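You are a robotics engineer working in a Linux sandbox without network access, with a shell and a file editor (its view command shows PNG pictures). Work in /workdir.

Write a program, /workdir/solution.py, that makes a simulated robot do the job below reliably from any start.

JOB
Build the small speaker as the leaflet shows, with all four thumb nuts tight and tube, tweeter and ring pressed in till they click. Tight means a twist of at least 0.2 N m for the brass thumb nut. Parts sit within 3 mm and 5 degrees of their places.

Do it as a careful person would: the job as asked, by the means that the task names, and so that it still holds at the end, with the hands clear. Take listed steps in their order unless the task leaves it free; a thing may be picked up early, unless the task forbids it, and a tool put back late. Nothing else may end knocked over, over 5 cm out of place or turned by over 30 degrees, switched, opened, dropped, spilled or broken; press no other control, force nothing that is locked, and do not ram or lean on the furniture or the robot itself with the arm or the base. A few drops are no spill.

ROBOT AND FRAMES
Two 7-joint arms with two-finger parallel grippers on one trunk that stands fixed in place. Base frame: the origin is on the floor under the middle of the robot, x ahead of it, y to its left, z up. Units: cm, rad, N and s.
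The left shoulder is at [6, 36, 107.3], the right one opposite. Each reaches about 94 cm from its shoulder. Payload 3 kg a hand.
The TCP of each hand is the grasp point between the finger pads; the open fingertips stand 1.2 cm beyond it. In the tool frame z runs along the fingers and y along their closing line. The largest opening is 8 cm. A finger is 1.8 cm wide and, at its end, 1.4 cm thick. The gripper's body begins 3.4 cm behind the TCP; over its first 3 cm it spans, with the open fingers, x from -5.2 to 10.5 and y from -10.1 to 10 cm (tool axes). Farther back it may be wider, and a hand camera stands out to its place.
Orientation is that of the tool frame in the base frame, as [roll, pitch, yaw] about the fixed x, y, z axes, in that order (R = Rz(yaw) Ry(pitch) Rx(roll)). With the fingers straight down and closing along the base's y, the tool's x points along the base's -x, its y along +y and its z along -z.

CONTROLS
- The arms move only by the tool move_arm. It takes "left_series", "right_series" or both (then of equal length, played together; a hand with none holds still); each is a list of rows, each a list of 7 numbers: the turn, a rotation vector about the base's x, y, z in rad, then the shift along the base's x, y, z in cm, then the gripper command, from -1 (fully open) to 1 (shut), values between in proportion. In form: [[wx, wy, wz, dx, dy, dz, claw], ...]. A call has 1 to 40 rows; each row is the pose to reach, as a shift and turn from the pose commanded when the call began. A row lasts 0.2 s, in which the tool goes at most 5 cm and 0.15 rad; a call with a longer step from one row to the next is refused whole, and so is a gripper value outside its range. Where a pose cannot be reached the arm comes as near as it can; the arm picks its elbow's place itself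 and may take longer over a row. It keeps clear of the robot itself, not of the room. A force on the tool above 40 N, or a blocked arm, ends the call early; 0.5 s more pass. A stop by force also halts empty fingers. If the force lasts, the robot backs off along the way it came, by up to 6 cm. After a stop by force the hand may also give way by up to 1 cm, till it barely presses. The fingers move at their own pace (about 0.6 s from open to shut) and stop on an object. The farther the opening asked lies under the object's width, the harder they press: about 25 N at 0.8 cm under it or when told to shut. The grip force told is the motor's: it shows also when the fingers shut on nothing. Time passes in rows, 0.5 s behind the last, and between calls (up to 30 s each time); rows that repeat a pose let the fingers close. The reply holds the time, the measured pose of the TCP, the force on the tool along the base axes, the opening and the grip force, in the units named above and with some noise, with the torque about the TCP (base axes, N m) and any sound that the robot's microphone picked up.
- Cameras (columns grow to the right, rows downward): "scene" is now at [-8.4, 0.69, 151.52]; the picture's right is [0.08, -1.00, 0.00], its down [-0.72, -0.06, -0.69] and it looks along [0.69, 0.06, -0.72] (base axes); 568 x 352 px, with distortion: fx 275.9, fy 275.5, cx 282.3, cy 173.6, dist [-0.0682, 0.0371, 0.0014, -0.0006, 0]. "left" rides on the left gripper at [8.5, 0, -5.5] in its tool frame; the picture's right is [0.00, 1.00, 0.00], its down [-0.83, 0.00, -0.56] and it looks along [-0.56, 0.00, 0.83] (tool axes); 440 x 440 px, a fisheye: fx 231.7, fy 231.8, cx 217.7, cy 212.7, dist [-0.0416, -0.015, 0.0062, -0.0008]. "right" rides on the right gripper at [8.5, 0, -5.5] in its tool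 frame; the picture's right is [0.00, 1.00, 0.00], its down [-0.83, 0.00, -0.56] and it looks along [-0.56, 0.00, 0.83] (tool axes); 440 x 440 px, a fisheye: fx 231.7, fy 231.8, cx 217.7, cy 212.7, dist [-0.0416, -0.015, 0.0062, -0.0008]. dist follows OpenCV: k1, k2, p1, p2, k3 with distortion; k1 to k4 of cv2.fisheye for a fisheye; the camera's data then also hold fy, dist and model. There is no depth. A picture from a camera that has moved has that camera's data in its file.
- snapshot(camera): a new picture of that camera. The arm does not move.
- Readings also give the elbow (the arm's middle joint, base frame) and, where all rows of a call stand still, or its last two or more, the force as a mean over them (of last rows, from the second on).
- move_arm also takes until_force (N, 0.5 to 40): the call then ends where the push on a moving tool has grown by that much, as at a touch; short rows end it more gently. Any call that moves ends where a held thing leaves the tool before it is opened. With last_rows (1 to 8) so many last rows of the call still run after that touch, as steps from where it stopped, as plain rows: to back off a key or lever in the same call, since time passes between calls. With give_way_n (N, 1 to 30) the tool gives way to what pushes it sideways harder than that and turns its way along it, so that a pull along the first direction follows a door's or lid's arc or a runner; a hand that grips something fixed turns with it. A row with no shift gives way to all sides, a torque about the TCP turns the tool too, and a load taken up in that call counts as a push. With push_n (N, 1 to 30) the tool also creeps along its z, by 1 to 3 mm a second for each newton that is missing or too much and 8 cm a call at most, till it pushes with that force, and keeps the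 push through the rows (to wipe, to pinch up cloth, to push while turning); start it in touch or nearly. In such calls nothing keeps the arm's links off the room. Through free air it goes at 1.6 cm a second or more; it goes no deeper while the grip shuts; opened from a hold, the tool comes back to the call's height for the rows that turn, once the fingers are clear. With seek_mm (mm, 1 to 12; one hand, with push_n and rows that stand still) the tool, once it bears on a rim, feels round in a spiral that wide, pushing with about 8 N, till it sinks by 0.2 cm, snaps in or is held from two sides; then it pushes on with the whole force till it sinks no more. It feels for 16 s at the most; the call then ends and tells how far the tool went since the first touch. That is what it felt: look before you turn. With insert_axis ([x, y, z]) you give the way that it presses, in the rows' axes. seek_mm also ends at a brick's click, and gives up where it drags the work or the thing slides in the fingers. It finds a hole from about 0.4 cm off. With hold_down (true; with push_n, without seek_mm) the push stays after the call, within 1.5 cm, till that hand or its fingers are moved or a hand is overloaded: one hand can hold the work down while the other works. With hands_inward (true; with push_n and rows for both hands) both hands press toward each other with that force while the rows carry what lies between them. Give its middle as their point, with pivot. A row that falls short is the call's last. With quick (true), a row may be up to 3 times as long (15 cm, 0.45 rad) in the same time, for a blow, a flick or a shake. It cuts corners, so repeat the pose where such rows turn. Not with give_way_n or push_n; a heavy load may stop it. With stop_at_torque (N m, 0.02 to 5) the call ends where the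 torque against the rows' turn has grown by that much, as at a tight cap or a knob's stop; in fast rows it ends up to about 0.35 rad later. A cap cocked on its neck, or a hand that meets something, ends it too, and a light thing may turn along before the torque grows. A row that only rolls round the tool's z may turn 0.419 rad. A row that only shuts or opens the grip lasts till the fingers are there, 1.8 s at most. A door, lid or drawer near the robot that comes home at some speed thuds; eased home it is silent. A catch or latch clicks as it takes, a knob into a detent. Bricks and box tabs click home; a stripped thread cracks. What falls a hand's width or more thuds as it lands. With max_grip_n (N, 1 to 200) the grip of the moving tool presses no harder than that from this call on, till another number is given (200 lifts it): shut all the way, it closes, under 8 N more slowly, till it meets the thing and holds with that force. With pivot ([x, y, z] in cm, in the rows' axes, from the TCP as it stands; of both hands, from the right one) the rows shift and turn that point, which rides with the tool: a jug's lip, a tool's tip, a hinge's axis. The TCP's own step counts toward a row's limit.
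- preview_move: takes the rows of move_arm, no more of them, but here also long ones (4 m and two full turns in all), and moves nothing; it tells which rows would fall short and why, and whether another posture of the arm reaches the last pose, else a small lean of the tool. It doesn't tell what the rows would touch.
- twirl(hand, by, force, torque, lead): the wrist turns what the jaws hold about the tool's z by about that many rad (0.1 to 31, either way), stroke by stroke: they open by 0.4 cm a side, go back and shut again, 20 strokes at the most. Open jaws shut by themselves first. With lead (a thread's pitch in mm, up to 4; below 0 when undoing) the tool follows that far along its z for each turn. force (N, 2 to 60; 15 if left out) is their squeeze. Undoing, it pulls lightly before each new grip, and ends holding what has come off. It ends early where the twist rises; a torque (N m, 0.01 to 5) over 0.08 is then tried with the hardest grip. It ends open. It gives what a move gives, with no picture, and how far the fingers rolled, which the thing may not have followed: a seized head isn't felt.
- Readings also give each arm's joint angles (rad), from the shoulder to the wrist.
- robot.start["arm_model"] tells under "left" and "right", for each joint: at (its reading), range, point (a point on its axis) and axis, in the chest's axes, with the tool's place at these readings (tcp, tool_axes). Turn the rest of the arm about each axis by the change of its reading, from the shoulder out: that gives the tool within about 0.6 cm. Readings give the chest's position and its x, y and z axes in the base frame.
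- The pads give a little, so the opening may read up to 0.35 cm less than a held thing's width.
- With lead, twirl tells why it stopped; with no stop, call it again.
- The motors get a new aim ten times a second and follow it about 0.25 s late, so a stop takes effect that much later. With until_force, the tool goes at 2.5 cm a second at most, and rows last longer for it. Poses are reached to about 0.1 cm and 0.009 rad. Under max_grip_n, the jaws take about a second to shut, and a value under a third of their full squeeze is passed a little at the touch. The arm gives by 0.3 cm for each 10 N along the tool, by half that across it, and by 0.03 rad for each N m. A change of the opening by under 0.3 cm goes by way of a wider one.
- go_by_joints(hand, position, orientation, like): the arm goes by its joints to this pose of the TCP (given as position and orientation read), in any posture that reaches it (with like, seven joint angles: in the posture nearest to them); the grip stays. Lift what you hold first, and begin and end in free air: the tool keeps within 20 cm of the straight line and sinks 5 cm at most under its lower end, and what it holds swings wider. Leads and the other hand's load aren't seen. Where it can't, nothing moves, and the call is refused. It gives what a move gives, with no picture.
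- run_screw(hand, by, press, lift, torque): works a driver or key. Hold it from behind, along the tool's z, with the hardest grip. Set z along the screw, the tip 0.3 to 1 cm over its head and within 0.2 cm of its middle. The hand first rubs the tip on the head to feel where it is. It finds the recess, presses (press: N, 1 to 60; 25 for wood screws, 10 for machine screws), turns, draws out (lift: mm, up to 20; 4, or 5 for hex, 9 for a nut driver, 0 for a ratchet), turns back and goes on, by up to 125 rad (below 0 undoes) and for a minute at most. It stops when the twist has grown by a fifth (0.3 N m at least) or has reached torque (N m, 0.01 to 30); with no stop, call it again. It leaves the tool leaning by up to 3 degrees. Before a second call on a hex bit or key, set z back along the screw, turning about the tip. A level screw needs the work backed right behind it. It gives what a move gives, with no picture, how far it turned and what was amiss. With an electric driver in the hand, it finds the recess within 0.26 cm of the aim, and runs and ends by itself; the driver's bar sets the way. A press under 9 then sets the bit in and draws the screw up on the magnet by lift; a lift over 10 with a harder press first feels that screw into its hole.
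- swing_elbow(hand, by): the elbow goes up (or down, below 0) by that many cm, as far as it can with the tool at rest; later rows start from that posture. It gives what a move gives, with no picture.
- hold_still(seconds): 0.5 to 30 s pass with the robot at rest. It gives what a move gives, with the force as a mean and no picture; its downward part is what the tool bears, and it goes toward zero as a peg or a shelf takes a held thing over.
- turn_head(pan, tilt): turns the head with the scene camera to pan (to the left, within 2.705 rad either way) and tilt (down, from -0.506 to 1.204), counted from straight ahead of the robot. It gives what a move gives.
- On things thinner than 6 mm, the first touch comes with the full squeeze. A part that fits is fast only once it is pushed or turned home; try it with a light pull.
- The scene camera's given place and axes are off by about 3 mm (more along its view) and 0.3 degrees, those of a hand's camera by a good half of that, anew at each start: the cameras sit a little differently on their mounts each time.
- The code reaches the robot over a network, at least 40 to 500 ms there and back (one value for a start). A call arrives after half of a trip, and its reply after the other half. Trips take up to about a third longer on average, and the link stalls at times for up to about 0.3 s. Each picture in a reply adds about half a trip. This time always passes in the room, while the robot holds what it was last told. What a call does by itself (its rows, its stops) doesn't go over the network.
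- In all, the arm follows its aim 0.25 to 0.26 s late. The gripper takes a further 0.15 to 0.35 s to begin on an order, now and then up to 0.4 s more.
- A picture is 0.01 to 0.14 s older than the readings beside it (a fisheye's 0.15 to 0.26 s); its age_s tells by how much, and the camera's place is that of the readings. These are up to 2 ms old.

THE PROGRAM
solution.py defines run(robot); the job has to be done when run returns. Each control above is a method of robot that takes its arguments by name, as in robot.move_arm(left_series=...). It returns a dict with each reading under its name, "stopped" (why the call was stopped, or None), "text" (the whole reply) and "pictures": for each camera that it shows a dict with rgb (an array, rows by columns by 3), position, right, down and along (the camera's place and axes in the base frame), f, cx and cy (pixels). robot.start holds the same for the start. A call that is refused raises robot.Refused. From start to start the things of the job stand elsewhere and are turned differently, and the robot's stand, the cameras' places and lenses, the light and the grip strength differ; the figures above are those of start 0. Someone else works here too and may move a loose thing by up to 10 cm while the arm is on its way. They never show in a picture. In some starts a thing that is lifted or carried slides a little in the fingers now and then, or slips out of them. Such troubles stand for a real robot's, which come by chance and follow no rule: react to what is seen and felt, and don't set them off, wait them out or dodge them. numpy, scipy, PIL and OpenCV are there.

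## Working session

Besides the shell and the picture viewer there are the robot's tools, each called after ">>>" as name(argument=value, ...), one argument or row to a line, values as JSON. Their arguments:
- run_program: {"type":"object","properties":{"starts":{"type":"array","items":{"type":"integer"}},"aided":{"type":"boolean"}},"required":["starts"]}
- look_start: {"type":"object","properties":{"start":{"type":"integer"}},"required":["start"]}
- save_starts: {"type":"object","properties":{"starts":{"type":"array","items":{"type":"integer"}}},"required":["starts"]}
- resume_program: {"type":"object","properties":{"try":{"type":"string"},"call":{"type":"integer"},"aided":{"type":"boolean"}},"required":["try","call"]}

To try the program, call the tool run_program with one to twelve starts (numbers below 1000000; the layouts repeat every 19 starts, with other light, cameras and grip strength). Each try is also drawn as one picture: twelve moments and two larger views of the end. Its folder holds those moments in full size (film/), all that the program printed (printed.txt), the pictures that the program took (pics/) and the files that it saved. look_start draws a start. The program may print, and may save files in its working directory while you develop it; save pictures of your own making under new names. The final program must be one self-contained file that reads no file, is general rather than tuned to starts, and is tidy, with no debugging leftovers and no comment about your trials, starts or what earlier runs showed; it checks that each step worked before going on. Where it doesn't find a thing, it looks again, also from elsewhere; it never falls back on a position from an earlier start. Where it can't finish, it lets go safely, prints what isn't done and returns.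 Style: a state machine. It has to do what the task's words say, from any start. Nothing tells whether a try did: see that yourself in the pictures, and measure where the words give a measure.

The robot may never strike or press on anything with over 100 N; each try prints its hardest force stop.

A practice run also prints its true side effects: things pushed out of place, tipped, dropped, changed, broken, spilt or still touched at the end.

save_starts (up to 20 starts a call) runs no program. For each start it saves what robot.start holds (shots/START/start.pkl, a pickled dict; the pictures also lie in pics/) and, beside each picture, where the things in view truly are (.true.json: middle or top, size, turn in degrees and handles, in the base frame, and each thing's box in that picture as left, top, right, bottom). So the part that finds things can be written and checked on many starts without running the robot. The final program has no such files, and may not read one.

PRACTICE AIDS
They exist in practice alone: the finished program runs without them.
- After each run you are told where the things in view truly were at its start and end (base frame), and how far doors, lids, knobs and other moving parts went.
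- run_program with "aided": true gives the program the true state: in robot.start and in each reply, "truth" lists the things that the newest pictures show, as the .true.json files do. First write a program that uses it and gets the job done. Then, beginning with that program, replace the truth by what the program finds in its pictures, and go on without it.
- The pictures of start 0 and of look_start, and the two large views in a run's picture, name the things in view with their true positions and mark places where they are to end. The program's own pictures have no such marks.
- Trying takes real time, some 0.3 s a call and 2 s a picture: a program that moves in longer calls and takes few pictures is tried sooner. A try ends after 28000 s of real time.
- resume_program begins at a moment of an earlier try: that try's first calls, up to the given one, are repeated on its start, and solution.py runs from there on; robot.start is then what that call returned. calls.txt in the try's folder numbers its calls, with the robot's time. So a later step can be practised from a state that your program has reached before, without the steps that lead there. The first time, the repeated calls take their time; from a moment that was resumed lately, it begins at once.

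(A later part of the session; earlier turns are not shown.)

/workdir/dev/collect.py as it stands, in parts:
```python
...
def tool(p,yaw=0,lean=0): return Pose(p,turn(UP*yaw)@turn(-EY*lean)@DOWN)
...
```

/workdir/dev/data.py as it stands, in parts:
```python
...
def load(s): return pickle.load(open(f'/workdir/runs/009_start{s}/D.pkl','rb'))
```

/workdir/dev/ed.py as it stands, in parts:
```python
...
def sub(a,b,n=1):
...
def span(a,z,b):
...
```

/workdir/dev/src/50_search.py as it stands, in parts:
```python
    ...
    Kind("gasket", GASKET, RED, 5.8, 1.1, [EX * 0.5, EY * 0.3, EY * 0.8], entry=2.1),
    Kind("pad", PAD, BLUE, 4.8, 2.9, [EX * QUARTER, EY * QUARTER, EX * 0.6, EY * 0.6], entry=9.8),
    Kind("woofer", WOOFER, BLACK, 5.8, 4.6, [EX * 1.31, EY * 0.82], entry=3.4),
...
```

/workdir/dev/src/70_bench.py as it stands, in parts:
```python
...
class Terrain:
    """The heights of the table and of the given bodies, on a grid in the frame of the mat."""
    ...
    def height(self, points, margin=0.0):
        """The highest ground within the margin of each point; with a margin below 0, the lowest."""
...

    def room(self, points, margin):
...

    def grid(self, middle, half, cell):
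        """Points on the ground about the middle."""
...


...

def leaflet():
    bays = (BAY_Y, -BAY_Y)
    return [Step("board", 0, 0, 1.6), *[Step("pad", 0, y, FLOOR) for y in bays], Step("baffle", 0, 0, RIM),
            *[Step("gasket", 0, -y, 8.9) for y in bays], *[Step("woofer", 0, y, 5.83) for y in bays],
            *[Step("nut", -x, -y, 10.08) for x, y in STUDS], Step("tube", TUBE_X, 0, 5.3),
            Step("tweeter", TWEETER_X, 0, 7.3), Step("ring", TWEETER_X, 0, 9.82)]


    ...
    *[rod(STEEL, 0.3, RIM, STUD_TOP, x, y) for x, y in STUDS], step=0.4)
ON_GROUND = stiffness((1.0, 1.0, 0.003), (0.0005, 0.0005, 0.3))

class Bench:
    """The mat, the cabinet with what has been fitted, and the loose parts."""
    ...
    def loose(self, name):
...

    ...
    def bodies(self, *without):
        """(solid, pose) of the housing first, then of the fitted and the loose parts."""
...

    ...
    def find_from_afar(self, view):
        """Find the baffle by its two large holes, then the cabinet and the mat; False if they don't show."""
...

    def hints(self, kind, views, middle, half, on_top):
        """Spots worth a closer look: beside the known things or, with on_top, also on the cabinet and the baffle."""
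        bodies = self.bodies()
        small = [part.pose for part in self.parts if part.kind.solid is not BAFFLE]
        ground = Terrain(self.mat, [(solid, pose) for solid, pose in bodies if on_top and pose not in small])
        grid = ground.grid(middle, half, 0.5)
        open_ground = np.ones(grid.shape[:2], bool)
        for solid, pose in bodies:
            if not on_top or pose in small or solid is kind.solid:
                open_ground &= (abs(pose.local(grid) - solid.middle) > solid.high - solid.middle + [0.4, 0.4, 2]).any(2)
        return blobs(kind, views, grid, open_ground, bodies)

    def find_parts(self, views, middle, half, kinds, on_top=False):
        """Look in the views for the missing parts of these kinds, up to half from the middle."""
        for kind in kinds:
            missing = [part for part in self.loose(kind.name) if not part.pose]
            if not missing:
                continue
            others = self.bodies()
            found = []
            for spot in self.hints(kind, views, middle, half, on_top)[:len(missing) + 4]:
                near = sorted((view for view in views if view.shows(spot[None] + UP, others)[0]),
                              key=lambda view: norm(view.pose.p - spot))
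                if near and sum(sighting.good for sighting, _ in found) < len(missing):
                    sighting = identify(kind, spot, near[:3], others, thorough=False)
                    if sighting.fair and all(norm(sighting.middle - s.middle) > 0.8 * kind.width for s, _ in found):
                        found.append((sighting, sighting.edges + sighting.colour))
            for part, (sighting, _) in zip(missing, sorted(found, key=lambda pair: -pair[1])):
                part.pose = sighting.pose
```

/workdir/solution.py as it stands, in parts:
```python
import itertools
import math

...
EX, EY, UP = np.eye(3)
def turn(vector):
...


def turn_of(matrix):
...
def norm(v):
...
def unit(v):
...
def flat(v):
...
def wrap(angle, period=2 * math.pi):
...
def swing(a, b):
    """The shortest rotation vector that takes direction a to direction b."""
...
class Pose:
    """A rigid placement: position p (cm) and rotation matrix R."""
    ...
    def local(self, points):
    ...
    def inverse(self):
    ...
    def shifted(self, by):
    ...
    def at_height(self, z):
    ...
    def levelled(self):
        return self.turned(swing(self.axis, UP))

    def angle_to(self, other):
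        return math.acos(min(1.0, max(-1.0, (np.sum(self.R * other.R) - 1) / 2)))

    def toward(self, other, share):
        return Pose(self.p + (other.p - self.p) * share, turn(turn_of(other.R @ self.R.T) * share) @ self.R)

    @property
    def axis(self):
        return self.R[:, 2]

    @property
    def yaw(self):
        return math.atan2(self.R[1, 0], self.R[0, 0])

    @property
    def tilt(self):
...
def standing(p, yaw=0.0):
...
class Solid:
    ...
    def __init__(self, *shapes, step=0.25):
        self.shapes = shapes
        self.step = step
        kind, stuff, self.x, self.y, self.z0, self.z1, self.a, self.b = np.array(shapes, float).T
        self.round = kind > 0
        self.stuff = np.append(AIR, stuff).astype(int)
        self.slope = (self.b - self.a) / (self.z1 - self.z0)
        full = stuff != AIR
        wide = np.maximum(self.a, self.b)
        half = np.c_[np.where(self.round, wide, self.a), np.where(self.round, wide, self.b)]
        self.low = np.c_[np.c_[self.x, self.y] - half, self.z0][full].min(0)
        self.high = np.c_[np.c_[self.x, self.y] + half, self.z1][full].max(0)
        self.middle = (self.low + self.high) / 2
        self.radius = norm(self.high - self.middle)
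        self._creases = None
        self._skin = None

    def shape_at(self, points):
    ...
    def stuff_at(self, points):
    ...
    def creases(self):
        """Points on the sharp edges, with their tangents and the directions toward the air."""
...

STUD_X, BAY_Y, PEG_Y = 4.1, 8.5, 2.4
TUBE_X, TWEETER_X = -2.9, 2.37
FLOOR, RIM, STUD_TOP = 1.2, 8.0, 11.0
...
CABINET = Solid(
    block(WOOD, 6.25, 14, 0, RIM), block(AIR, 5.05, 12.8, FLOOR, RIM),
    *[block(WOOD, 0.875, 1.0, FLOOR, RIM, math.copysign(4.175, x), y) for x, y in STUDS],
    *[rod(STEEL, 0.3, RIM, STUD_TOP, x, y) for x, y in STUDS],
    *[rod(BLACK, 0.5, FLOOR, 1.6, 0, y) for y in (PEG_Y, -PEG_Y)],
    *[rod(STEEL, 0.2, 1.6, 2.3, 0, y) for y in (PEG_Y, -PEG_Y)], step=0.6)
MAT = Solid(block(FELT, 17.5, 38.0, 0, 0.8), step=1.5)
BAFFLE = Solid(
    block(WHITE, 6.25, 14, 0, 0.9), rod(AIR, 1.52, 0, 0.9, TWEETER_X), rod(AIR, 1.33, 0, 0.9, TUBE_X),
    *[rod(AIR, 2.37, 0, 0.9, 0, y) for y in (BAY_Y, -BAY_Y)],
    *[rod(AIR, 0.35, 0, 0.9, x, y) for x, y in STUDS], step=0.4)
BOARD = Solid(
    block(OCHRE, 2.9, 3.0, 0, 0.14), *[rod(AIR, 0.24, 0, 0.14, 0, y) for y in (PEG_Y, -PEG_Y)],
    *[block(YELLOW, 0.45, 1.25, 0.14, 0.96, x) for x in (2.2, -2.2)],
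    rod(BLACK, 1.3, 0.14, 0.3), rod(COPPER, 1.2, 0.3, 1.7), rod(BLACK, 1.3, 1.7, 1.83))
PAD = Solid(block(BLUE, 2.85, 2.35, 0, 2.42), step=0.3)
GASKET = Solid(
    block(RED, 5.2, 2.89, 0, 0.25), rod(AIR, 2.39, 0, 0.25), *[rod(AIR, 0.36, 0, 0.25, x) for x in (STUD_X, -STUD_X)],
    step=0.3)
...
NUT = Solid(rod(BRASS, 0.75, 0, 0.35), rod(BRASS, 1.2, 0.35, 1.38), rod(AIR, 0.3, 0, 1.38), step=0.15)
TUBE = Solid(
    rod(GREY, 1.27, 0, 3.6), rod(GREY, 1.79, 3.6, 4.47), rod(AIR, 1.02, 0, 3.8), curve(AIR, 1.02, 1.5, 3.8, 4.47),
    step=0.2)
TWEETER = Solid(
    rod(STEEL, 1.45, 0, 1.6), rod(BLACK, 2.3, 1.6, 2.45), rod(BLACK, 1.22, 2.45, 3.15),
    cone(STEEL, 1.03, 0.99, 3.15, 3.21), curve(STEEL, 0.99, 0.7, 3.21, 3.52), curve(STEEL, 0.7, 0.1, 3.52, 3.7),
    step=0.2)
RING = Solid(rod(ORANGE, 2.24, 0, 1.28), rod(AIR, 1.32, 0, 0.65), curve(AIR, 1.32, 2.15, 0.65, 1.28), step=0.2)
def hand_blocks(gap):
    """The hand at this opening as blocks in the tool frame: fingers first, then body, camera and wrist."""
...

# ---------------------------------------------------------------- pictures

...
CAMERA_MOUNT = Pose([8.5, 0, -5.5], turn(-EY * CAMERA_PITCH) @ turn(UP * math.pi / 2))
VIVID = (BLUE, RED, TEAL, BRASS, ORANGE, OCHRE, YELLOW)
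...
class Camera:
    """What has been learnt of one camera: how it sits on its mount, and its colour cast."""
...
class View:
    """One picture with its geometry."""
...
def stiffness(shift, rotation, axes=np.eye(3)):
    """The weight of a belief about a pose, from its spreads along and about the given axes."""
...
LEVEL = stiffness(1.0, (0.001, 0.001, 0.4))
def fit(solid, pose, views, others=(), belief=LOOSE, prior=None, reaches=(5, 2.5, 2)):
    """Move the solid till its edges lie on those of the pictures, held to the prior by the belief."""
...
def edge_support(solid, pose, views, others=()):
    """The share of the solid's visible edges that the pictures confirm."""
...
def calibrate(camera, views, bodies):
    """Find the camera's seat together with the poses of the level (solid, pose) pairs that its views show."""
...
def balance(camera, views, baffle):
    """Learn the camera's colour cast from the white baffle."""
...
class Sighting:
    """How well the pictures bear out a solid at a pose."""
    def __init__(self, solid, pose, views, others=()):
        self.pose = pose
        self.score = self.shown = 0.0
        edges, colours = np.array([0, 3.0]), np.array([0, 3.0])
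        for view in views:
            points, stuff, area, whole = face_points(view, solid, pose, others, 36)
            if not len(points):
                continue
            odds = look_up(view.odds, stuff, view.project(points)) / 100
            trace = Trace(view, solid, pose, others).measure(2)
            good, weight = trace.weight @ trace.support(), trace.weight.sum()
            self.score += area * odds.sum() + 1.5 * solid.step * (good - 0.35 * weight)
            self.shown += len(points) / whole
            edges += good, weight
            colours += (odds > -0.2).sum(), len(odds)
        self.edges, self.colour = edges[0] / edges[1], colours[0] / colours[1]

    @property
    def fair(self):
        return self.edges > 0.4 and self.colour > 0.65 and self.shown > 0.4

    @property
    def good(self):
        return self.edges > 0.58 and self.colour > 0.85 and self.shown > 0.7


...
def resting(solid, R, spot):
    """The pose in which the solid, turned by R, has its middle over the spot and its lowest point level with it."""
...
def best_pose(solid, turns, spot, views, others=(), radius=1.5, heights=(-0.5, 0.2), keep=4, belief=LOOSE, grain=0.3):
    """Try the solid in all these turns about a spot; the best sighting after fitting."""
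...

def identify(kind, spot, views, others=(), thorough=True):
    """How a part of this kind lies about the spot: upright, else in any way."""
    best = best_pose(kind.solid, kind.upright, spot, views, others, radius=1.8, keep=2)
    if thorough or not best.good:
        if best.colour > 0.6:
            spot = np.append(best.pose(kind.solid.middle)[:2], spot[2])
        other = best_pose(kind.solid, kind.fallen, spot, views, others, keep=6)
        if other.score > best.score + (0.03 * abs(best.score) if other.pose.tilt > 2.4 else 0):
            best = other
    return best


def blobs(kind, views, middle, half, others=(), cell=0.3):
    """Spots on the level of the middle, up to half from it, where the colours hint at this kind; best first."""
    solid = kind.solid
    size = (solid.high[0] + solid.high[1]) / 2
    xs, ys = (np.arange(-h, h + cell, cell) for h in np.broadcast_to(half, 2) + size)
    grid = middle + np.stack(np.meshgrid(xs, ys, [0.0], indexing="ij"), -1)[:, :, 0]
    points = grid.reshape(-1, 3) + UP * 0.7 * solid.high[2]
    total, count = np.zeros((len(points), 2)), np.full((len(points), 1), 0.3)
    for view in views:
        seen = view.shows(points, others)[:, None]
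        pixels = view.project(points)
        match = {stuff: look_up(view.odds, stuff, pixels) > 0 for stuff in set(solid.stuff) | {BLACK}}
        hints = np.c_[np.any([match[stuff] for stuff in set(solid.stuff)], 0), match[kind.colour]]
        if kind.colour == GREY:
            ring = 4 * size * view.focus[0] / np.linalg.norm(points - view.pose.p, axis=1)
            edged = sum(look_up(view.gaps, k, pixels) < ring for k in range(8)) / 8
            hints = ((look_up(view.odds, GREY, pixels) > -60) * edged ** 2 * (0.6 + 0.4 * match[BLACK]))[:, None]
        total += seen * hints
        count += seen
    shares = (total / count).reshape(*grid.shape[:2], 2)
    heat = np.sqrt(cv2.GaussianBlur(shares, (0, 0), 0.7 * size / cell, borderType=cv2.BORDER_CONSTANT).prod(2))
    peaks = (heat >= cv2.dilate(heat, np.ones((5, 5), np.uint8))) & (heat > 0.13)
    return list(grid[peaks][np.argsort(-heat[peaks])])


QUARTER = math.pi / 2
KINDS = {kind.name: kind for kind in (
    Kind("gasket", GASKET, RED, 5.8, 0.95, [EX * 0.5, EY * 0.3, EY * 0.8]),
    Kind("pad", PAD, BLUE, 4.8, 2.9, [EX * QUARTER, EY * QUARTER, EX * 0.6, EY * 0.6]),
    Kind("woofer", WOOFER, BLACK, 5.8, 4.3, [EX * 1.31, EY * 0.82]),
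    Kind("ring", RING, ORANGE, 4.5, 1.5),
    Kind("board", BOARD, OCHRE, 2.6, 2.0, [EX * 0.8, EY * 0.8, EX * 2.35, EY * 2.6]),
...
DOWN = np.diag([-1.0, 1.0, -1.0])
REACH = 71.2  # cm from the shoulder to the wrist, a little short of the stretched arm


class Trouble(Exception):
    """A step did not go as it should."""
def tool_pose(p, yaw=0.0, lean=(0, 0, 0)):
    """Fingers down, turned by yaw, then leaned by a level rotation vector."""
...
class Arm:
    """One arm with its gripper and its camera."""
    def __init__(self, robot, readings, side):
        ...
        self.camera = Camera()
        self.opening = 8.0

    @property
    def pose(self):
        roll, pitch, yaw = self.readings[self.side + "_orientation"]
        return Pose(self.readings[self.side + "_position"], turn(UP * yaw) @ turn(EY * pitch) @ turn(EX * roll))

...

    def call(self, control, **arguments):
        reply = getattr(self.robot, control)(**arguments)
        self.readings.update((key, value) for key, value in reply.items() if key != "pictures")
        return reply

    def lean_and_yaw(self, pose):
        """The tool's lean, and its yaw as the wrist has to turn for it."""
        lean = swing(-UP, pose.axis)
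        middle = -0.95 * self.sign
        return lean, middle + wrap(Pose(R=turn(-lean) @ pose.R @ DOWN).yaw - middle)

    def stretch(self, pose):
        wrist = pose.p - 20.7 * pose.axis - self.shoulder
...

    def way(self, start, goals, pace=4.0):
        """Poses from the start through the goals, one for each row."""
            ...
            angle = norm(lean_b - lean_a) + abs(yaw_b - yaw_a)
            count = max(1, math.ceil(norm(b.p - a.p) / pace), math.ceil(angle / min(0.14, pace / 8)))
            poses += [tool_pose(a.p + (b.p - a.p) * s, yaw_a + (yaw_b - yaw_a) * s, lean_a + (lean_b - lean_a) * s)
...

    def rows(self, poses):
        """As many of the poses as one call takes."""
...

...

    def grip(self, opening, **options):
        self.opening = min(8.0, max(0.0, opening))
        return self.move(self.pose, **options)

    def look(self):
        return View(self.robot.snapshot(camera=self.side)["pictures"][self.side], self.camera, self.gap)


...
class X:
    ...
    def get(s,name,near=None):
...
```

View /tmp/m.png

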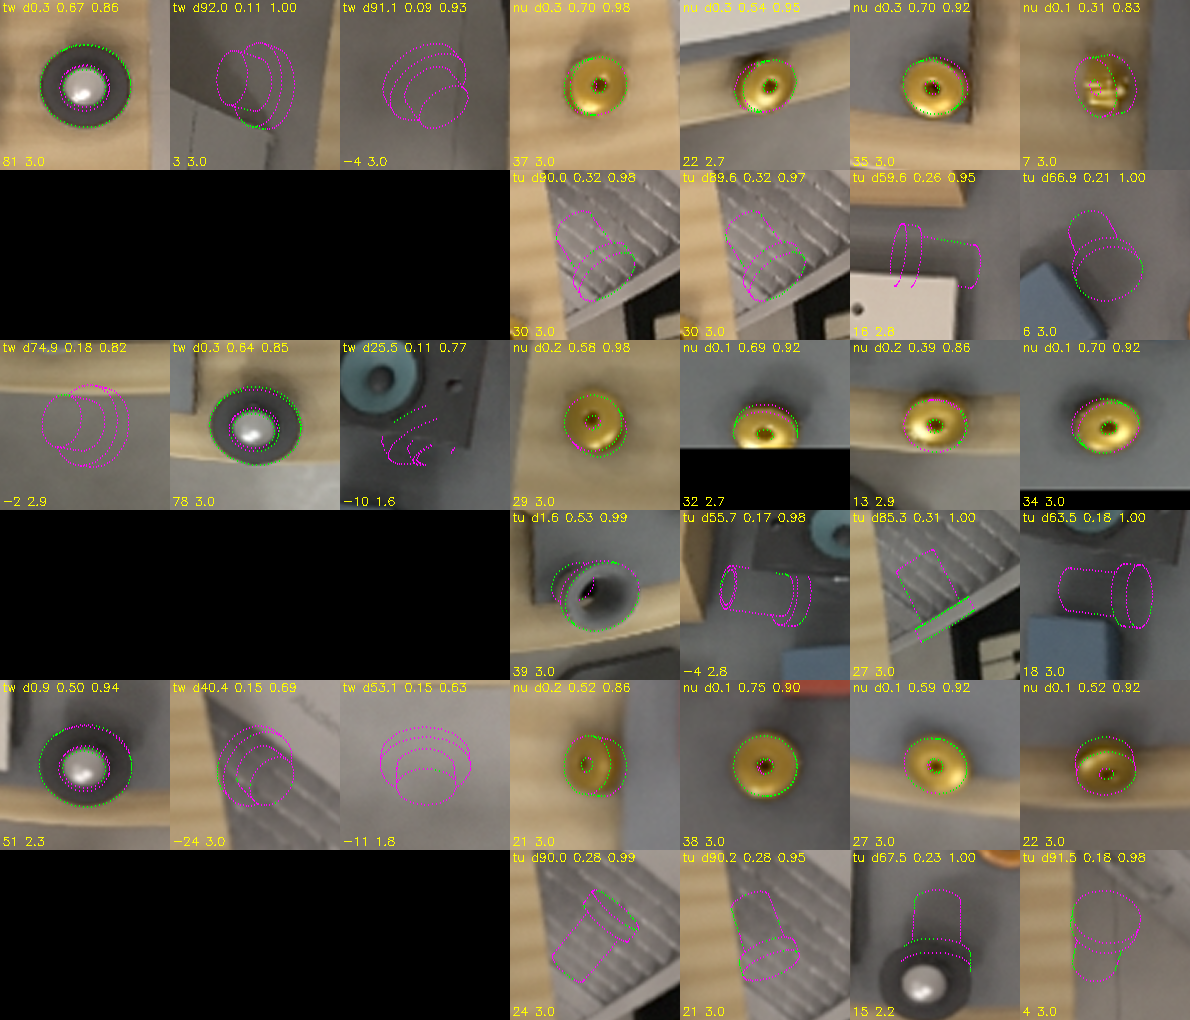

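```bash
cd /workdir/dev; python - <<'E'
from ed import *
sub("import itertools\n","import functools\nimport itertools\n") if False else None
sub('''        self.edges, self.colour = edges[0] / edges[1], colours[0] / colours[1]

    @property
    def fair(self):
        return self.edges > 0.4 and self.colour > 0.65 and self.shown > 0.4

    @property
    def good(self):
        return self.edges > 0.58 and self.colour > 0.85 and self.shown > 0.7
''','''        self.edges, self.colour = edges[0] / edges[1], colours[0] / colours[1]
        vivid = np.isin(solid.stuff, VIVID).any()
        self.fair = self.edges > (0.27 if vivid else 0.38) and self.colour > 0.68 and self.shown > 0.4
        self.good = self.edges > 0.55 and self.colour > 0.82 and self.shown > 0.6
''')
span('def identify(','def blobs(','''def sweep(solid, pose, views, others=()):
    """The best sighting of a large, level body that may have been pushed some way from this pose."""
    turns = [pose.R @ turn(UP * a) for a in (-0.15, 0, 0.15)]
    spots = [pose.p + [x, y, 0] for x, y in itertools.product(range(-12, 13, 4), repeat=2) if math.hypot(x, y) < 13]
    return max((best_pose(solid, turns, spot, views, others, 2.8, (0,), 1, LEVEL, 0.7) for spot in spots),
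               key=lambda sighting: sighting.score)


def identify(kind, spot, views, others=(), thorough=True):
    """How a part of this kind lies about the spot: upright, else in any way."""
    best = best_pose(kind.solid, kind.upright, spot, views, others, radius=1.8, keep=2)
    if thorough or not best.good:
        if best.colour > 0.6:
            spot = np.append(best.middle[:2], spot[2])
        other = best_pose(kind.solid, kind.upright + kind.fallen, spot, views, others, keep=6)
        if other.score > best.score + (0.03 * abs(best.score) if other.pose.tilt > 2.4 else 0):
            best = other
    return best


''')
sub("[:len(missing) + 4]:","[:len(missing) + (3 if kind.colour in VIVID else 10)]:")
sub("EX * 0.6, EY * 0.6], entry=9.8)","EX * 0.6, EY * 0.6], entry=7.4)")
sub('''    def hints(self''','''    def settle(self, part, sighting, views):
        """The part's pose, laid flat on the ground below it where the pictures allow that."""
        solid, pose = part.kind.solid, sighting.pose
        if pose.tilt > 2.4 and part.kind.colour in (RED, BLUE):
            pose = pose @ Pose(UP * solid.high[2], turn(EX * math.pi))
        if 0.3 < pose.tilt < math.pi - 0.3:
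            return pose
        R = pose.turned(swing(pose.axis, UP * np.sign(pose.axis[2]))).R
        ground = self.terrain(part)
        outline = resting(solid, R, flat(sighting.middle))(solid.creases[0])
        rise = ground.height(outline) - outline[:, 2]
        even = np.ptp(ground.height(outline)) < 0.1
        best, least = pose, sighting.score - abs(sighting.score) * (0.2 if even else 0.04)
        for z in {round(float(rise.max()), 2), round(float(ground.height(sighting.middle)), 2)}:
            lying = resting(solid, R, np.append(sighting.middle[:2], z))
            level = Sighting(solid, fit(solid, lying, views, self.bodies(part), ON_GROUND), views, self.bodies(part))
            if level.score > least:
                best, least = level.pose, level.score
        return best

    def hints(self''')
# arms
sub('''        self.opening = 8.0

''','''        self.opening = 8.0
        self.load = None
        self.held = None
        self.rest = tool_pose([42, 40 * self.sign, 108])

''')
span('    def call(self','    def lean_and_yaw','''    def call(self, control, **arguments):
        reply = getattr(self.robot, control)(**arguments)
        self.readings.update((key, value) for key, value in reply.items() if key != "pictures")
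        sounds = str(reply.get("heard", ""))
        self.readings["clicks"] += sounds.count("snap") - sounds.count("pop")
        if self.load and (self.gap < self.load.kind.width - 0.7 or "left the tool" in str(reply.get("stopped"))):
            part, self.load = self.load, None
            part.last_seen = self.pose.p
            raise Trouble(f"the {part.kind.name} slipped out of the fingers")
        return reply

''')
span('    def stretch(self','    def way(','''    def wrist(self, pose):
        """The place of the wrist's joint, which lies beside the tool's axis, toward the shoulder."""
        back = pose.p - 20.7 * pose.axis
        inward = self.shoulder - back
        return back + 8.8 * unit(inward - (inward @ pose.axis) * pose.axis)

    def spare_reach(self, pose):
        return REACH - norm(self.wrist(pose) - self.shoulder)

    def bearing(self, point):
        return math.atan2(point[1] - self.shoulder[1], point[0] - self.shoulder[0])

    def middle_yaw(self, point):
        """The tool's yaw at this point when the last joint stands in the middle of its range."""
        return self.bearing(point) - self.sign * math.pi / 4

    def reaches(self, pose):
        return self.spare_reach(pose) > 0 and abs(self.lean_and_yaw(pose)[1] - self.middle_yaw(pose.p)) < ROLL + 0.1

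    def within_reach(self, pose):
        while self.spare_reach(pose) < 1 and norm(flat(self.shoulder - pose.p)) > 30:
            pose = pose.shifted(unit(flat(self.shoulder - pose.p)))
        return pose

''')
sub("count = max(1, math.ceil(norm(b.p - a.p) / pace), math.ceil(angle / min(0.14, pace / 8)))","count = max(1, math.ceil(max(norm(b.p - a.p) / pace, angle / min(0.14, pace / 8)) - 0.01))")
sub('''REACH = 71.2  # cm from the shoulder to the wrist, a little short of the stretched arm
''','''REACH = 71.2  # cm from the shoulder to the wrist, a little short of the stretched arm
ROLL = 2.6  # rad that the last joint is asked to turn to either side
''')
span('    def rows(self','    def grip(','''    def row(self, rotation=(0, 0, 0), shift=(0, 0, 0)):
        return [float(value) for value in (*rotation, *shift, 1 - self.opening / 4)]

    def rows(self, poses):
        """As many of the poses as one call takes."""
        start = self.pose
        near = itertools.takewhile(lambda pose: start.angle_to(pose) < 2.9, poses[:40])
        return [self.row(turn_of(pose.R @ start.R.T), pose.p - start.p) for pose in near]

    def play(self, rows, **options):
        return self.call("move_arm", **{self.side + "_series": rows}, **options)

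    def move(self, *goals, pace=4.0, rest=0, **options):
        """Go through the goals; gives why the move was stopped, or None."""
        poses = self.way(self.pose, goals, pace)
        poses += poses[-1:] * rest
        while True:
            rows = self.rows(poses)
            stopped = self.play(rows, **options)["stopped"]
            poses = poses[len(rows):]
            if stopped or not poses:
                return stopped

    def feel(self, goal, pace=0.5, force=4):
        """Go toward the goal till something is touched."""
        return self.move(goal, pace=pace, until_force=force)

    def roll_rows(self, angle, shift=(0, 0, 0)):
        count = math.ceil(abs(angle) / 0.4)
        return [self.row(self.pose.axis * angle * (k + 1) / count, shift) for k in range(count)]

''')
sub('''        return self.move(self.pose, **options)
''','''        self.play([self.row()], **options)
''')
sub('''View(self.robot.snapshot(camera=self.side)["pictures"]''','''View(self.call("snapshot", camera=self.side)["pictures"]''')
E
cat > src/75_plans.py <<'E'
# ---------------------------------------------------------------- planning

def lattice(blocks):
    points = []
    for _, _, x, y, z0, z1, a, b in blocks:
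        runs = [np.linspace(c - h, c + h, math.ceil(h * 1.8) + 1) for c, h in ((x, a), (y, b))]
        points += itertools.product(*runs, (z0, z1))
    return np.array(points)


HAND_BODY = lattice(hand_blocks(0)[8:])
SHUT_FINGERS = lattice(hand_blocks(0.01)[:8])
PINCH = Pose(UP * 0.8)  # where the fingertips hold a part, in the tool frame


def fingers(opening):
    return SHUT_FINGERS + np.sign(SHUT_FINGERS) * EY * opening / 2


def clearance(arm, pose, terrain, opening, margin=0.0):
    """How far the hand could sink from this pose before it comes too near the terrain."""
    return min(terrain.room(pose(fingers(opening)), 0.25 + margin), terrain.room(pose(HAND_BODY), 0.5 + margin) - 0.2,
               terrain.room(arm.wrist(pose)[None], 4) - 6.5)


def route(arm, goal, terrain):
    """Waypoints to above the goal that keep the hand and its load clear of everything."""
    line = [arm.pose, *arm.way(arm.pose, [goal], 3.5)]
    points = np.vstack([HAND_BODY, fingers(arm.gap), fingers(arm.opening)])
    if arm.load:
        points = np.vstack([points, arm.held(arm.load.kind.solid.creases[0])])
    lowest = terrain.mat.p[2] + (0 if arm.load else 6)
    need = [max(lowest, pose.p[2] + max(0, 1.6 - terrain.room(pose(points), 2.5))) for pose in line]
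    heights = np.minimum(np.maximum.accumulate(need), np.maximum.accumulate(need[::-1])[::-1])
    return [pose.at_height(heights[max(0, k - 1):k + 2].max()) for k, pose in enumerate(line)] + [goal.at_height(need[-1])]


def vantage(arm, target, yaws, terrain, offset):
    """A pose with one of these yaws that has the target in clear view, at about this offset in the tool frame."""
    outward = np.cross(unit(flat(target - arm.shoulder)), UP)
    for (rise, lean), yaw in itertools.product(sorted(
            itertools.product((0, 3, 6, 10, 15), (0, 0.2, 0.4, 0.6, 0.8, -0.3)), key=lambda o: o[0] + 12 * abs(o[1])), yaws):
        pose = tool_pose([0, 0, 0], yaw, outward * lean)
        pose = pose.shifted(target - pose(offset) + UP * rise)
        sight = np.linspace(pose(CAMERA_MOUNT.p), target, 24)[:-4]
        if arm.reaches(pose) and clearance(arm, pose, terrain, 8, 1.5) > 1.5 and terrain.room(sight, 0.75) > 0:
            return pose
    return arm.within_reach(tool_pose(target + UP * 20, arm.bearing(target)))


def seat(arm, kind, place, held):
    """The tool's pose that puts a part, held so, at this place."""
    wish = arm.middle_yaw(place.p) + ROLL if kind.solid is NUT else place.yaw
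    spin = wish - arm.lean_and_yaw(place @ held.inverse())[1]
    if not kind.round:
        spin -= wrap(spin, kind.period)
    return place @ standing([0, 0, 0], spin) @ held.inverse()


class Grasp:
    """A way to take a part. A direct one allows fitting it; after any other it has to be set down first."""

    def __init__(self, arm, pose, held, opening, direct, cost):
        self.arm = arm
        self.pose = pose
        self.held = held
        self.opening = opening
        self.direct = direct
        self.cost = cost
        self.approach = pose.shifted(2.5 * (UP - pose.axis))


class Planner:
    """Chooses grasps, free spots and the cabinet's stand from what is known of the bench."""

    def __init__(self, bench, arms):
        self.bench = bench
        self.arms = arms

    def fitters(self, step):
        pose = self.bench.cabinet @ step.place @ step.kind.grip
        return [arm for arm in self.arms if arm.spare_reach(pose) > 0]

    def grasps(self, arm, part, step, terrain, slanted):
        kind = part.kind
        base = part.pose
        if kind.round:
            base = tool_pose(base.p, math.atan2(base.axis[1], base.axis[0]), swing(UP, base.axis + 1e-4 * EX)) @ Pose(R=DOWN)
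        spins = np.arange(0, 2 * math.pi - 0.01, math.pi / 8 if kind.round or slanted and kind.solid is BOARD else math.pi)
        pitches = np.radians(np.arange(-135, 136, 7.5)) if slanted else (0,)
        skews = (0, 0.07, -0.07, 0.15, -0.15) if slanted and len(spins) == 2 else (0,)
        for spin, pitch, skew in itertools.product(spins, pitches, skews):
            hold = kind.grip @ PINCH @ Pose(R=turn(UP * spin) @ turn(EY * pitch))
            pose = base @ hold @ Pose(R=turn(EX * skew)) @ PINCH.inverse()
            held = PINCH @ hold.inverse()
            if pose.axis[2] > -0.6 or not arm.reaches(pose):
                continue
            lean, yaw = arm.lean_and_yaw(pose)
            direct = bool(step) and not pitch and arm.reaches(seat(arm, kind, self.bench.cabinet @ step.place, held))
            cost = (3 * (not direct) + norm(lean) ** 2 + pitch ** 2 + 3 * max(0, pitch - 0.45, -pitch - 0.8) + 3 * abs(skew)
                    + 0.08 * abs(yaw - arm.bearing(pose.p)) + 0.3 * max(0, 1 - arm.spare_reach(pose))
                    + 0.004 * abs(pose.p[1] - arm.shoulder[1]))
            for play in (0.85,) if kind.solid is BAFFLE else (1.8, 0.85):
                opening = min(8.0, kind.width + play)
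                least = -0.2 if kind.solid is GASKET else 0.05
                grasp = Grasp(arm, pose, held, opening, direct, cost + 0.3 * (play < 1))
                if min(clearance(arm, grasp.pose.toward(grasp.approach, s), terrain, opening) for s in (0, 0.4, 1)) > least:
                    grasp.cost += 0.25 * sum(clearance(arm, pose, terrain, opening, m) < least for m in (0.5, 1.5))
                    if not slanted or not kind.solid.stuff_at(held.local(np.vstack([HAND_BODY, fingers(opening)]))).any():
                        yield grasp
                    break

    def grasp(self, part, step, favourite=None, refused=()):
        """The best grasp of the part, by choice near a favourite one and unlike those that were refused; or None."""
        terrain = self.bench.terrain(part)

        def like(a, b):
            return a.arm is b.arm and a.pose.angle_to(b.pose) < 0.25 and norm(a.pose.p - b.pose.p) < 2

        def cost(grasp):
            return grasp.cost - 0.2 * bool(favourite and like(grasp, favourite)) + 2 * sum(like(grasp, r) for r in refused)

        found = []
        for slanted in (False, True):
            if not any(cost(grasp) < 1.9 for grasp in found):
                found += [grasp for arm in self.arms for grasp in self.grasps(arm, part, step, terrain, slanted)]
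        return min(found, key=cost, default=None)

    def set_down_pose(self, arm, takers, keep_clear=()):
        """The tool's pose that stands the load, as upright as may be, on a free spot that one of the takers reaches."""
        kind, mat = arm.load.kind, self.bench.mat
        terrain = Terrain(mat, self.bench.bodies() + list(keep_clear))
        size = norm(kind.solid.high[:2]) / (1.4 if kind.round else 1)
        spots = terrain.grid(mat.p, MAT.high[:2], 1.5).reshape(-1, 3)
        spots = spots[(terrain.height(spots, size + 1.5) < mat.p[2] + 0.1) & (terrain.height(spots, -size - 2) > mat.p[2] - 0.1)]
        costs = (0.02 * np.linalg.norm(spots - arm.pose.p, axis=1) + 0.3 * (terrain.height(spots, -7) < mat.p[2] - 0.1)
                 + 0.25 * sum(terrain.height(spots, size + m) > mat.p[2] + h for m, h in ((3.5, 1), (6, 3), (9, 6))))
        spots = [(costs[k], spots[k]) for k in np.argsort(costs) if
                 min(arm.spare_reach(Pose(spots[k]) @ kind.grip) + 3,
                     max(taker.spare_reach(Pose(spots[k]) @ kind.grip) for taker in takers) - 2) > 0]
        slant = swing(-UP, arm.held.axis)
        options = []
        for (cost, spot), spin, tilt in itertools.product(
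                spots[:12] + spots[12::8], np.arange(0, 6.2, math.pi / 6), np.arange(0, norm(slant) + 0.01, 0.12)):
            R = turn(UP * spin) @ (turn(-unit(slant) * tilt) @ arm.held.R).T
            pose = resting(kind.solid, R @ arm.held.R, spot) @ arm.held.inverse()
            if pose.axis[2] < -0.65 and arm.reaches(pose):
                options.append((cost + 3 * tilt + 0.08 * abs(arm.lean_and_yaw(pose)[1] - arm.bearing(spot)), pose))
        return next((pose for _, pose in sorted(options, key=lambda option: option[0])
                     if clearance(arm, pose, terrain, kind.width + 1.5, 0.75) > -0.2 * (kind.solid is GASKET)
                     and terrain.room(pose(HAND_BODY), 1.25) > 0.6), None)

    def handle(self, shift):
        """An arm and its grip, in the cabinet's frame, for sliding the cabinet: by the baffle, or by the front wall."""
        grip = (Pose(UP * RIM) @ KINDS["baffle"].grip if self.bench.closed
                else standing([-5.65, 0, RIM], QUARTER) @ Pose(R=DOWN))
        options = []
        for arm, spin in itertools.product(self.arms, (0, math.pi)):
            turned = grip @ standing([0, 0, 0], spin)
            ends = [self.bench.cabinet.shifted(by) @ turned for by in (0, shift)]
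            if all(arm.reaches(end) for end in ends):
                options.append((min(map(arm.spare_reach, ends)), arm, turned))
        return max(options, key=lambda option: option[0], default=(0,))[1:]

    def strain(self, step, shift):
        """How awkward a step is with the cabinet shifted so: about 1 if the part has to change hands, more if out of reach."""
        part = self.bench.part_for(step)
        pose = self.bench.cabinet.shifted(shift) @ step.place @ step.kind.grip
        spare = [arm.spare_reach(Pose(part.pose.p) @ step.kind.grip) if part.pose else 0 for arm in self.arms]
        return min(0.8 * np.clip(1 - arm.spare_reach(pose) / 1.5, 0, 1) ** 2 + 6 * (arm.spare_reach(pose) < 0.15)
                   + (own < min(0, max(spare))) for arm, own in zip(self.arms, spare))

    def cabinet_shift(self):
        """A shift of the cabinet that brings the next steps within reach, and the parts in its way; or None."""
        bench = self.bench
        steps = [step for step in bench.steps if not step.done]
        now = self.strain(steps[0], 0)
        if now < 0.4:
            return None
        movable = [part for part in bench.parts if part.pose and part.kind.solid not in (BAFFLE, GASKET)]
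        fixed = Terrain(bench.mat, [(part.kind.solid, part.pose) for part in bench.parts if part.pose and part not in movable])
        rim = CABINET.creases[0][CABINET.creases[0][:, 2] < 0.01]
        outlines = {part: bench.cabinet.local(part.pose(part.kind.solid.creases[0])) for part in movable
                    if part.pose.p[2] < bench.cabinet.p[2] + RIM - 3}
        options = []
        for x, y in itertools.product(np.arange(-8, 0.1, 0.25), range(-12, 13)):
            shares = np.linspace(0.25, 1, 4)[:, None, None] * [x, y, 0]
            if fixed.room(bench.cabinet(rim + shares).reshape(-1, 3), 0.25) < -0.3:
                continue
            shift = bench.cabinet.R @ [x, y, 0]
            blockers = [part for part, points in outlines.items()
                        if (abs(points - shares)[..., :2] < CABINET.high[:2] + 0.8).all(2).any()]
            later = sum(0.6 * 0.8 ** k * min(1.5, self.strain(step, shift)) for k, step in enumerate(steps[1:8]))
            if self.strain(steps[0], shift) + len(blockers) < now - 0.2 and self.handle(shift):
                options.append((self.strain(steps[0], shift) + len(blockers) + later + 0.03 * abs(y) + 0.02 * x, shift, blockers))
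        return min(options, key=lambda option: option[0])[1:] if options else None


E
python - <<'E'
from ed import *
sub('''    @property
    def closed(self):''','''    def part_for(self, step):
        """A part for this step: one that is still to be found, else the outermost on the step's side."""
        return min(self.loose(step.kind.name),
                   key=lambda part: -self.cabinet.local(part.pose.p)[1] * step.place.p[1] if part.pose else -np.inf)

    @property
    def closed(self):''')
span('''    @property
    def skin(self):''','STUD_X, BAY_Y','\n')
sub("        self._skin = None\n","")
E
cat > src/80_job.py <<'E'
# ---------------------------------------------------------------- the job, as a state machine

TIGHT = 0.3  # N m asked of a nut
THREAD_PITCH = 0.1
PATIENCE = 10  # troubles borne on one step
CLICKING = (TUBE, TWEETER, RING)


class Job:
    """Each state is a method that does one thing, checks it, and returns the next state or raises Trouble."""

    def __init__(self, robot):
        self.robot = robot
        self.readings = {**robot.start, "clicks": 0}
        self.arms = [Arm(robot, self.readings, side) for side in ("right", "left")]
        self.bench = Bench()
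        self.planner = Planner(self.bench, self.arms)
        self.arm = self.arms[0]
        self.step = self.part = self.grasp = self.goal = self.shift = None
        self.begin_step()

    def begin_step(self):
        self.troubles = self.shifts = self.searches = self.pickups = self.tries = 0
        self.failed_grasps = []
        self.readings["clicks"] = 0

    def run(self):
        state = self.find_bench
        while state:
            try:
                state = state()
            except (Trouble, self.robot.Refused) as trouble:
                print(f"{self.step.title if self.step else 'start'}: {trouble}")
                self.troubles += 1
                state = self.recover if self.troubles <= PATIENCE else self.finish if state != self.finish else None
        undone = [step.title for step in self.bench.steps if not step.done]
        print("Not done: " + ", ".join(undone) if undone else "The speaker is built.")

    # ---- moving and looking

    @property
    def place(self):
        return self.bench.cabinet @ self.step.place

    def use(self, arm):
        if arm is not self.arm:
            self.park()
            self.arm = arm

    def park(self):
        self.travel(self.arm.rest)

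    def travel(self, goal, rest=0):
        """Go over everything to the goal, and by feel where it lies close to something."""
        arm = self.arm
        waypoints = route(arm, goal, self.bench.terrain())
        high = waypoints[-1].p[2] > goal.p[2] + 0.1
        if arm.move(*waypoints, rest=0 if high else rest) or high and arm.feel(goal):
            raise Trouble("the hand met something on its way")
        if norm(arm.pose.p - goal.p) > 1.0 or arm.pose.angle_to(goal) > 0.1:
            raise Trouble("the arm fell short of its goal")

    def look_from(self, pose):
        self.arm.opening = 8.0
        self.travel(pose, rest=2)
        return self.arm.look()

    def look_at(self, target, offset, turns):
        """Pictures of the target, one for each of these turns of the hand."""
        terrain, arm = self.bench.terrain(), self.arm
        return [self.look_from(vantage(arm, target, arm.bearing(target) - arm.sign * (t + np.array([0, 0.3, -0.3])),
                                       terrain, offset)) for t in turns]

    def nearest_arm(self, point):
        return min(self.arms, key=lambda arm: norm(point - arm.shoulder) - 4 * (arm is self.arm))

    def sight_cabinet(self, views):
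        """Bring the cabinet's pose up to date; False if the pictures don't show it where it was."""
        bench, arm = self.bench, self.arm
        others = bench.bodies()[1:] + ([(arm.load.kind.solid, views[-1].tool @ arm.held)] if arm.load else [])
        pose = fit(bench.housing, bench.cabinet, views, others, ON_GROUND, reaches=(9, 5, 2.5, 2))
        if edge_support(bench.housing, pose, views, others) < 0.3:
            return False
        bench.cabinet = pose
        return True

    def sight_load(self, view):
        """Bring up to date how the load sits in the fingers."""
        solid, before = self.arm.load.kind.solid, view.tool @ self.arm.held
        spin = 0.05 if solid is BOARD else 0.01
        firm = stiffness((0.2, 0.03, 0.01), (0.002, 0.002, spin), view.tool.R)
        slack = stiffness((0.5, 0.03, 0.5), (0.005, 0.25, 3 * spin), view.tool.R)
        best = Sighting(solid, fit(solid, before, [view], belief=firm), [view])
        slips = [(0, 0)] if best.good else itertools.product((0, 0.4), (0, 0.2, -0.2, 0.45, -0.45))
        starts = [view.tool @ PINCH @ Pose(UP * z, turn(EY * a)) @ PINCH.inverse() @ self.arm.held for z, a in slips]
        slid = max((Sighting(solid, fit(solid, start, [view], belief=slack, reaches=(9, 5, 3, 2)), [view])
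                    for start in starts), key=lambda sighting: sighting.edges + sighting.colour)
        if slid.edges + slid.colour > best.edges + best.colour + 0.15:
            best = slid
        self.arm.held = view.tool.inverse() @ best.pose

    def let_go(self, play):
        """Open the fingers by this much; the load is then a loose part again."""
        arm = self.arm
        if arm.load:
            arm.load.pose = arm.pose @ arm.held
            arm.load = None
        arm.grip(arm.gap + play)

    # ---- states: getting to know the bench

    def find_bench(self):
        for arm in self.arms[::-1]:
            arm.move(arm.pose.at_height(max(arm.pose.p[2], 100)), arm.rest)
        for gaze in (None, (0, 0.8), (0.3, 0.9), (-0.3, 0.9), (0, 0.55), (0, 1.1)):
            if gaze:
                self.arm.call("turn_head", pan=gaze[0], tilt=gaze[1])
            if self.bench.find_from_afar(View(self.robot.snapshot(camera="scene")["pictures"]["scene"], Camera())):
                return self.survey
        raise Trouble("the cabinet and the baffle are not in sight")

    def calibrate_camera(self):
        """Learn how this arm's camera sits from pictures of the baffle and the cabinet, and find both more exactly."""
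        arm, bench = self.arm, self.bench
        baffle = bench.loose("baffle")[0]
        views = []
        for yaw, lean, eye in ((0, 0.3, (-17, 3, 17)), (0, -0.45, (0, 0, 21)), (-1.3, -0.2, (-2, 6, 21)),
                               (-2.6, -0.2, (6, 3, 22)), (-0.5, 0, (6, 0, 24))):
            pose = Pose(R=turn(UP * yaw * arm.sign) @ turn(-EY * lean) @ DOWN)
            pose = pose.shifted(baffle.pose.p + np.multiply(eye, (1, arm.sign, 1)) - pose(CAMERA_MOUNT.p))
            views.append(self.look_from(arm.within_reach(pose)))
        seen = best_pose(BAFFLE, [baffle.pose.R, baffle.pose.R @ turn(UP * math.pi)], baffle.pose.p, views[1:4],
                         radius=2, heights=(-1.6, -0.8, 0, 0.8), belief=LEVEL)
        drift = seen.pose.p - baffle.pose.p
        cabinet = fit(CABINET, bench.cabinet.shifted(drift), views, belief=ON_GROUND, reaches=(8, 4))
        cabinet, pose = calibrate(arm.camera, views, [(CABINET, cabinet), (BAFFLE, seen.pose)])
        if min(edge_support(BAFFLE, pose, [view]) for view in views[:4]) < 0.4:
            arm.camera.seat = Pose()
            raise Trouble("the pictures of the baffle disagree")
        balance(arm.camera, views, pose)
        bench.mat = bench.mat.shifted(cabinet.p - bench.cabinet.p)
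        bench.cabinet, baffle.pose = cabinet, pose

    def survey_views(self, variant):
        """Pictures of this arm's side of the table, each variant from other places."""
        arm = self.arm
        spots = [(-4.5, 20), (4.5, 33), (-4.5, 44), (-13.5, 33)] + [(-13, 6), (9, 10)] * (variant > 0)
        yaw = -arm.sign * (0, 0.9, -0.5, 1.8)[variant % 4]
        return [self.look_from(arm.within_reach(tool_pose(self.bench.mat([x, y * arm.sign, 26 - 2 * (variant % 3)]), yaw)))
                for x, y in spots]

    def survey(self):
        bench = self.bench
        views, levels = [], []
        for arm in self.arms:
            self.use(arm)
            self.calibrate_camera()
            levels.append(bench.cabinet.p[2])
            views += self.survey_views(0)
        bench.cabinet = bench.cabinet.at_height(np.mean(levels))
        bench.mat = fit(MAT, bench.mat.at_height(np.mean(levels)), views, bench.bodies(), ON_GROUND)
        bench.find_parts(views, bench.mat.p, TABLE, KINDS.values())
        return self.choose

    def find_cabinet(self):
        """The cabinet is not where it was: look for it from the head."""
        bench = self.bench
        self.travel(self.arm.rest.at_height(bench.mat.p[2] + 22))
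        view = View(self.robot.snapshot(camera="scene")["pictures"]["scene"], Camera())
        seen = sweep(bench.housing, bench.cabinet, [view])
        if seen.edges > 0.3:
            bench.cabinet = seen.pose.at_height(bench.cabinet.p[2])
        raise Trouble("the cabinet had to be looked for")

    def search(self):
        """Look for a missing part: where it was last, then all over the table."""
        bench, part = self.bench, self.part
        if part.last_seen is not None:
            spot, part.last_seen = part.last_seen, None
            spot = np.append(spot[:2], bench.terrain().height(spot, 1.5))
            self.use(self.nearest_arm(spot))
            views = self.look_at(spot, (5, 0, 16), (-0.5, 0.7))
            self.sight_cabinet(views)
            fallen_in = Sighting(part.kind.solid, self.place, views, bench.bodies())
            if part.kind is self.step.kind and fallen_in.good:
                part.pose = self.place
            elif part.kind.solid is BAFFLE:
                seen = sweep(BAFFLE, Pose(spot + UP * 0.4, bench.cabinet.R), views, bench.bodies())
                part.pose = seen.pose if seen.fair else None
            for on_top in (False, True):
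                bench.find_parts(views, spot, 15, [part.kind], on_top)
            return self.choose
        self.searches += 1
        for arm in sorted(self.arms, key=lambda arm: arm is not self.arm):
            self.use(arm)
            views = self.survey_views(self.searches)
            for on_top in (False, True):
                bench.find_parts(views, bench.mat.p, TABLE + 6 * (self.searches > 1), [part.kind], on_top)
            if part.pose:
                return self.choose
        self.troubles += 2
        raise Trouble(f"a {part.kind.name} is nowhere to be seen")

    # ---- states: taking a part

    def choose(self):
        self.step = next((step for step in self.bench.steps if not step.done), None)
        if not self.step:
            return self.finish
        self.part = self.bench.part_for(self.step)
        if not self.part.pose:
            return self.search
        self.shift, blockers = self.shifts < 3 and self.planner.cabinet_shift() or (None, [])
        if blockers:
            self.part = blockers[0]
        return self.locate if self.shift is None or blockers else self.slide_cabinet

    def slide_cabinet(self):
        """Draw the cabinet over the mat to where the arms reach into it."""
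        bench = self.bench
        self.shifts += 1
        arm, grip = self.planner.handle(self.shift)
        self.use(arm)
        arm.opening = 3.3
        self.travel((bench.cabinet @ grip).shifted(UP * 4), rest=2)
        if not self.sight_cabinet([arm.look()]):
            return self.find_cabinet
        goal = bench.cabinet @ grip
        arm.move(goal.shifted(UP * 2), pace=1)
        arm.feel(goal)
        if norm(arm.pose.p - goal.p) > 0.3:
            raise Trouble("the fingers missed their hold on the cabinet")
        arm.grip(0)
        if arm.gap > 0.7:
            arm.move(arm.pose.shifted(self.shift), pace=0.6)
            bench.cabinet = bench.cabinet.shifted(flat(arm.pose.p - goal.p))
        arm.grip(arm.gap + 0.7)
        arm.move(arm.pose.shifted(UP * 2), arm.pose.shifted(UP * 6), pace=1.5, rest=1)
        return self.choose if self.sight_cabinet([arm.look()]) else self.find_cabinet

    def sight_part(self, views):
        """Bring the part's pose up to date; False if the last picture doesn't show it there."""
        part, solid = self.part, self.part.kind.solid
        others = self.bench.bodies(part)
        seen = Sighting(solid, fit(solid, part.pose, views, others, reaches=(9, 5, 3, 2)), views, others)
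        if not seen.good or seen.pose.tilt > 0.3 and len(views) < 3:
            foot = np.append(part.pose(solid.middle)[:2], part.pose(solid.creases[0])[:, 2].min())
            seen = max(seen, identify(part.kind, foot, views, others), key=lambda sighting: sighting.score)
        last = Sighting(solid, seen.pose, views[-1:], others)
        if not seen.fair or last.shown > 0.4 and (last.colour < 0.55 or last.edges < 0.2):
            part.last_seen, part.pose = part.pose.p, None
            return False
        part.pose = self.bench.settle(part, seen, views)
        return True

    def plan_grasp(self, favourite):
        self.grasp = self.planner.grasp(self.part, self.step if self.shift is None else None, favourite, self.failed_grasps)
        return self.grasp

    def locate(self):
        """Look at the part from close by, last from where the hand goes in."""
        part = self.part
        grasp = self.plan_grasp(None)
        top = part.pose(part.kind.solid.middle) + UP * part.kind.solid.middle[2]
        self.use(grasp.arm if grasp else self.nearest_arm(top))
        arm = self.arm
        if grasp:
            yaws = arm.lean_and_yaw(grasp.pose)[1] + np.array([0.9, -0.9, 1.4, -1.4, 0.55, -0.55]) * arm.sign
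            views = [self.look_from(vantage(arm, top, yaws, self.bench.terrain(), (2, 0, 7)))]
            views.append(self.look_from(grasp.approach))
        else:
            views = self.look_at(top, (3, 0, 8), (-0.5, 0.6))
        for _ in range(3):
            if not self.sight_part(views):
                raise Trouble(f"the {part.kind.name} is not where it was")
            if self.shift is None and self.step.misfit(self.bench.cabinet, part.pose) < 1:
                return self.press if part.kind.solid in CLICKING else self.tighten if part.kind.solid is NUT else self.check
            grasp = self.plan_grasp(grasp)
            if not grasp:
                raise Trouble(f"the {part.kind.name} cannot be gripped as it lies")
            if norm(grasp.arm.pose.p - grasp.approach.p) < 1.5 and grasp.arm.pose.angle_to(grasp.pose) < 0.3:
                break
            self.use(grasp.arm)
            views.append(self.look_from(grasp.approach))
        return self.pick

    def pick(self):
        arm, part, grasp = self.arm, self.part, self.grasp
        self.pickups += 1
        if self.pickups > PATIENCE:
            raise Trouble(f"the {part.kind.name} has been taken up too often")
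        self.failed_grasps.append(grasp)
        arm.opening = grasp.opening
        arm.move(grasp.approach.toward(grasp.pose, 0.4), pace=1.2)
        if arm.feel(grasp.pose):
            arm.move(arm.pose.shifted(UP * 0.06))
        miss = arm.pose.local(grasp.pose.p)
        if norm(miss) > 0.4 or arm.pose.angle_to(grasp.pose) > 0.05:
            raise Trouble(f"the fingers did not get around the {part.kind.name}")
        arm.grip(0)
        if not -0.45 < arm.gap - part.kind.width < 0.25:
            raise Trouble(f"the fingers did not shut on the {part.kind.name} as planned")
        self.failed_grasps.pop()
        arm.load, arm.held, part.pose = part, grasp.held.shifted(miss * [1, 0, 1]), None
        self.tries = 0
        arm.move(arm.pose.shifted(UP * 2), pace=0.8)
        return self.carry if grasp.direct else self.set_down

    def set_down(self):
        """Stand the load on a free spot, to be taken anew."""
        arm, part = self.arm, self.arm.load
        self.sight_load(arm.look())
        takers = self.shift is None and self.planner.fitters(self.step) or [arm]
        ahead = [] if self.shift is None else [(CABINET, self.bench.cabinet.shifted(self.shift))]
        goal = (self.planner.set_down_pose(arm, takers, ahead) or self.planner.set_down_pose(arm, self.arms, ahead)
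                or self.grasp.pose)
        self.travel(goal.shifted(UP * 1.6))
        arm.feel(goal.shifted(-UP * 0.4), pace=0.3, force=3)
        self.let_go(1.5)
        if part.pose.tilt < 0.5:
            part.pose = part.pose.levelled().at_height(self.bench.mat.p[2])
        arm.move(arm.pose.shifted(UP - 2 * arm.pose.axis), pace=0.8)
        return self.choose

    # ---- states: fitting a part

    def carry(self):
        """Hold the part just above its place and line it up there by sight."""
        arm, kind = self.arm, self.step.kind
        above = UP * (kind.entry + 0.9)
        for _ in range(3):
            self.travel(seat(arm, kind, self.place, arm.held).shifted(above), rest=2)
            view = arm.look()
            self.sight_load(view)
            if not self.sight_cabinet([view]):
                return self.find_cabinet
            self.goal = seat(arm, kind, self.place, arm.held).shifted(arm.pose.p - view.tool.p)
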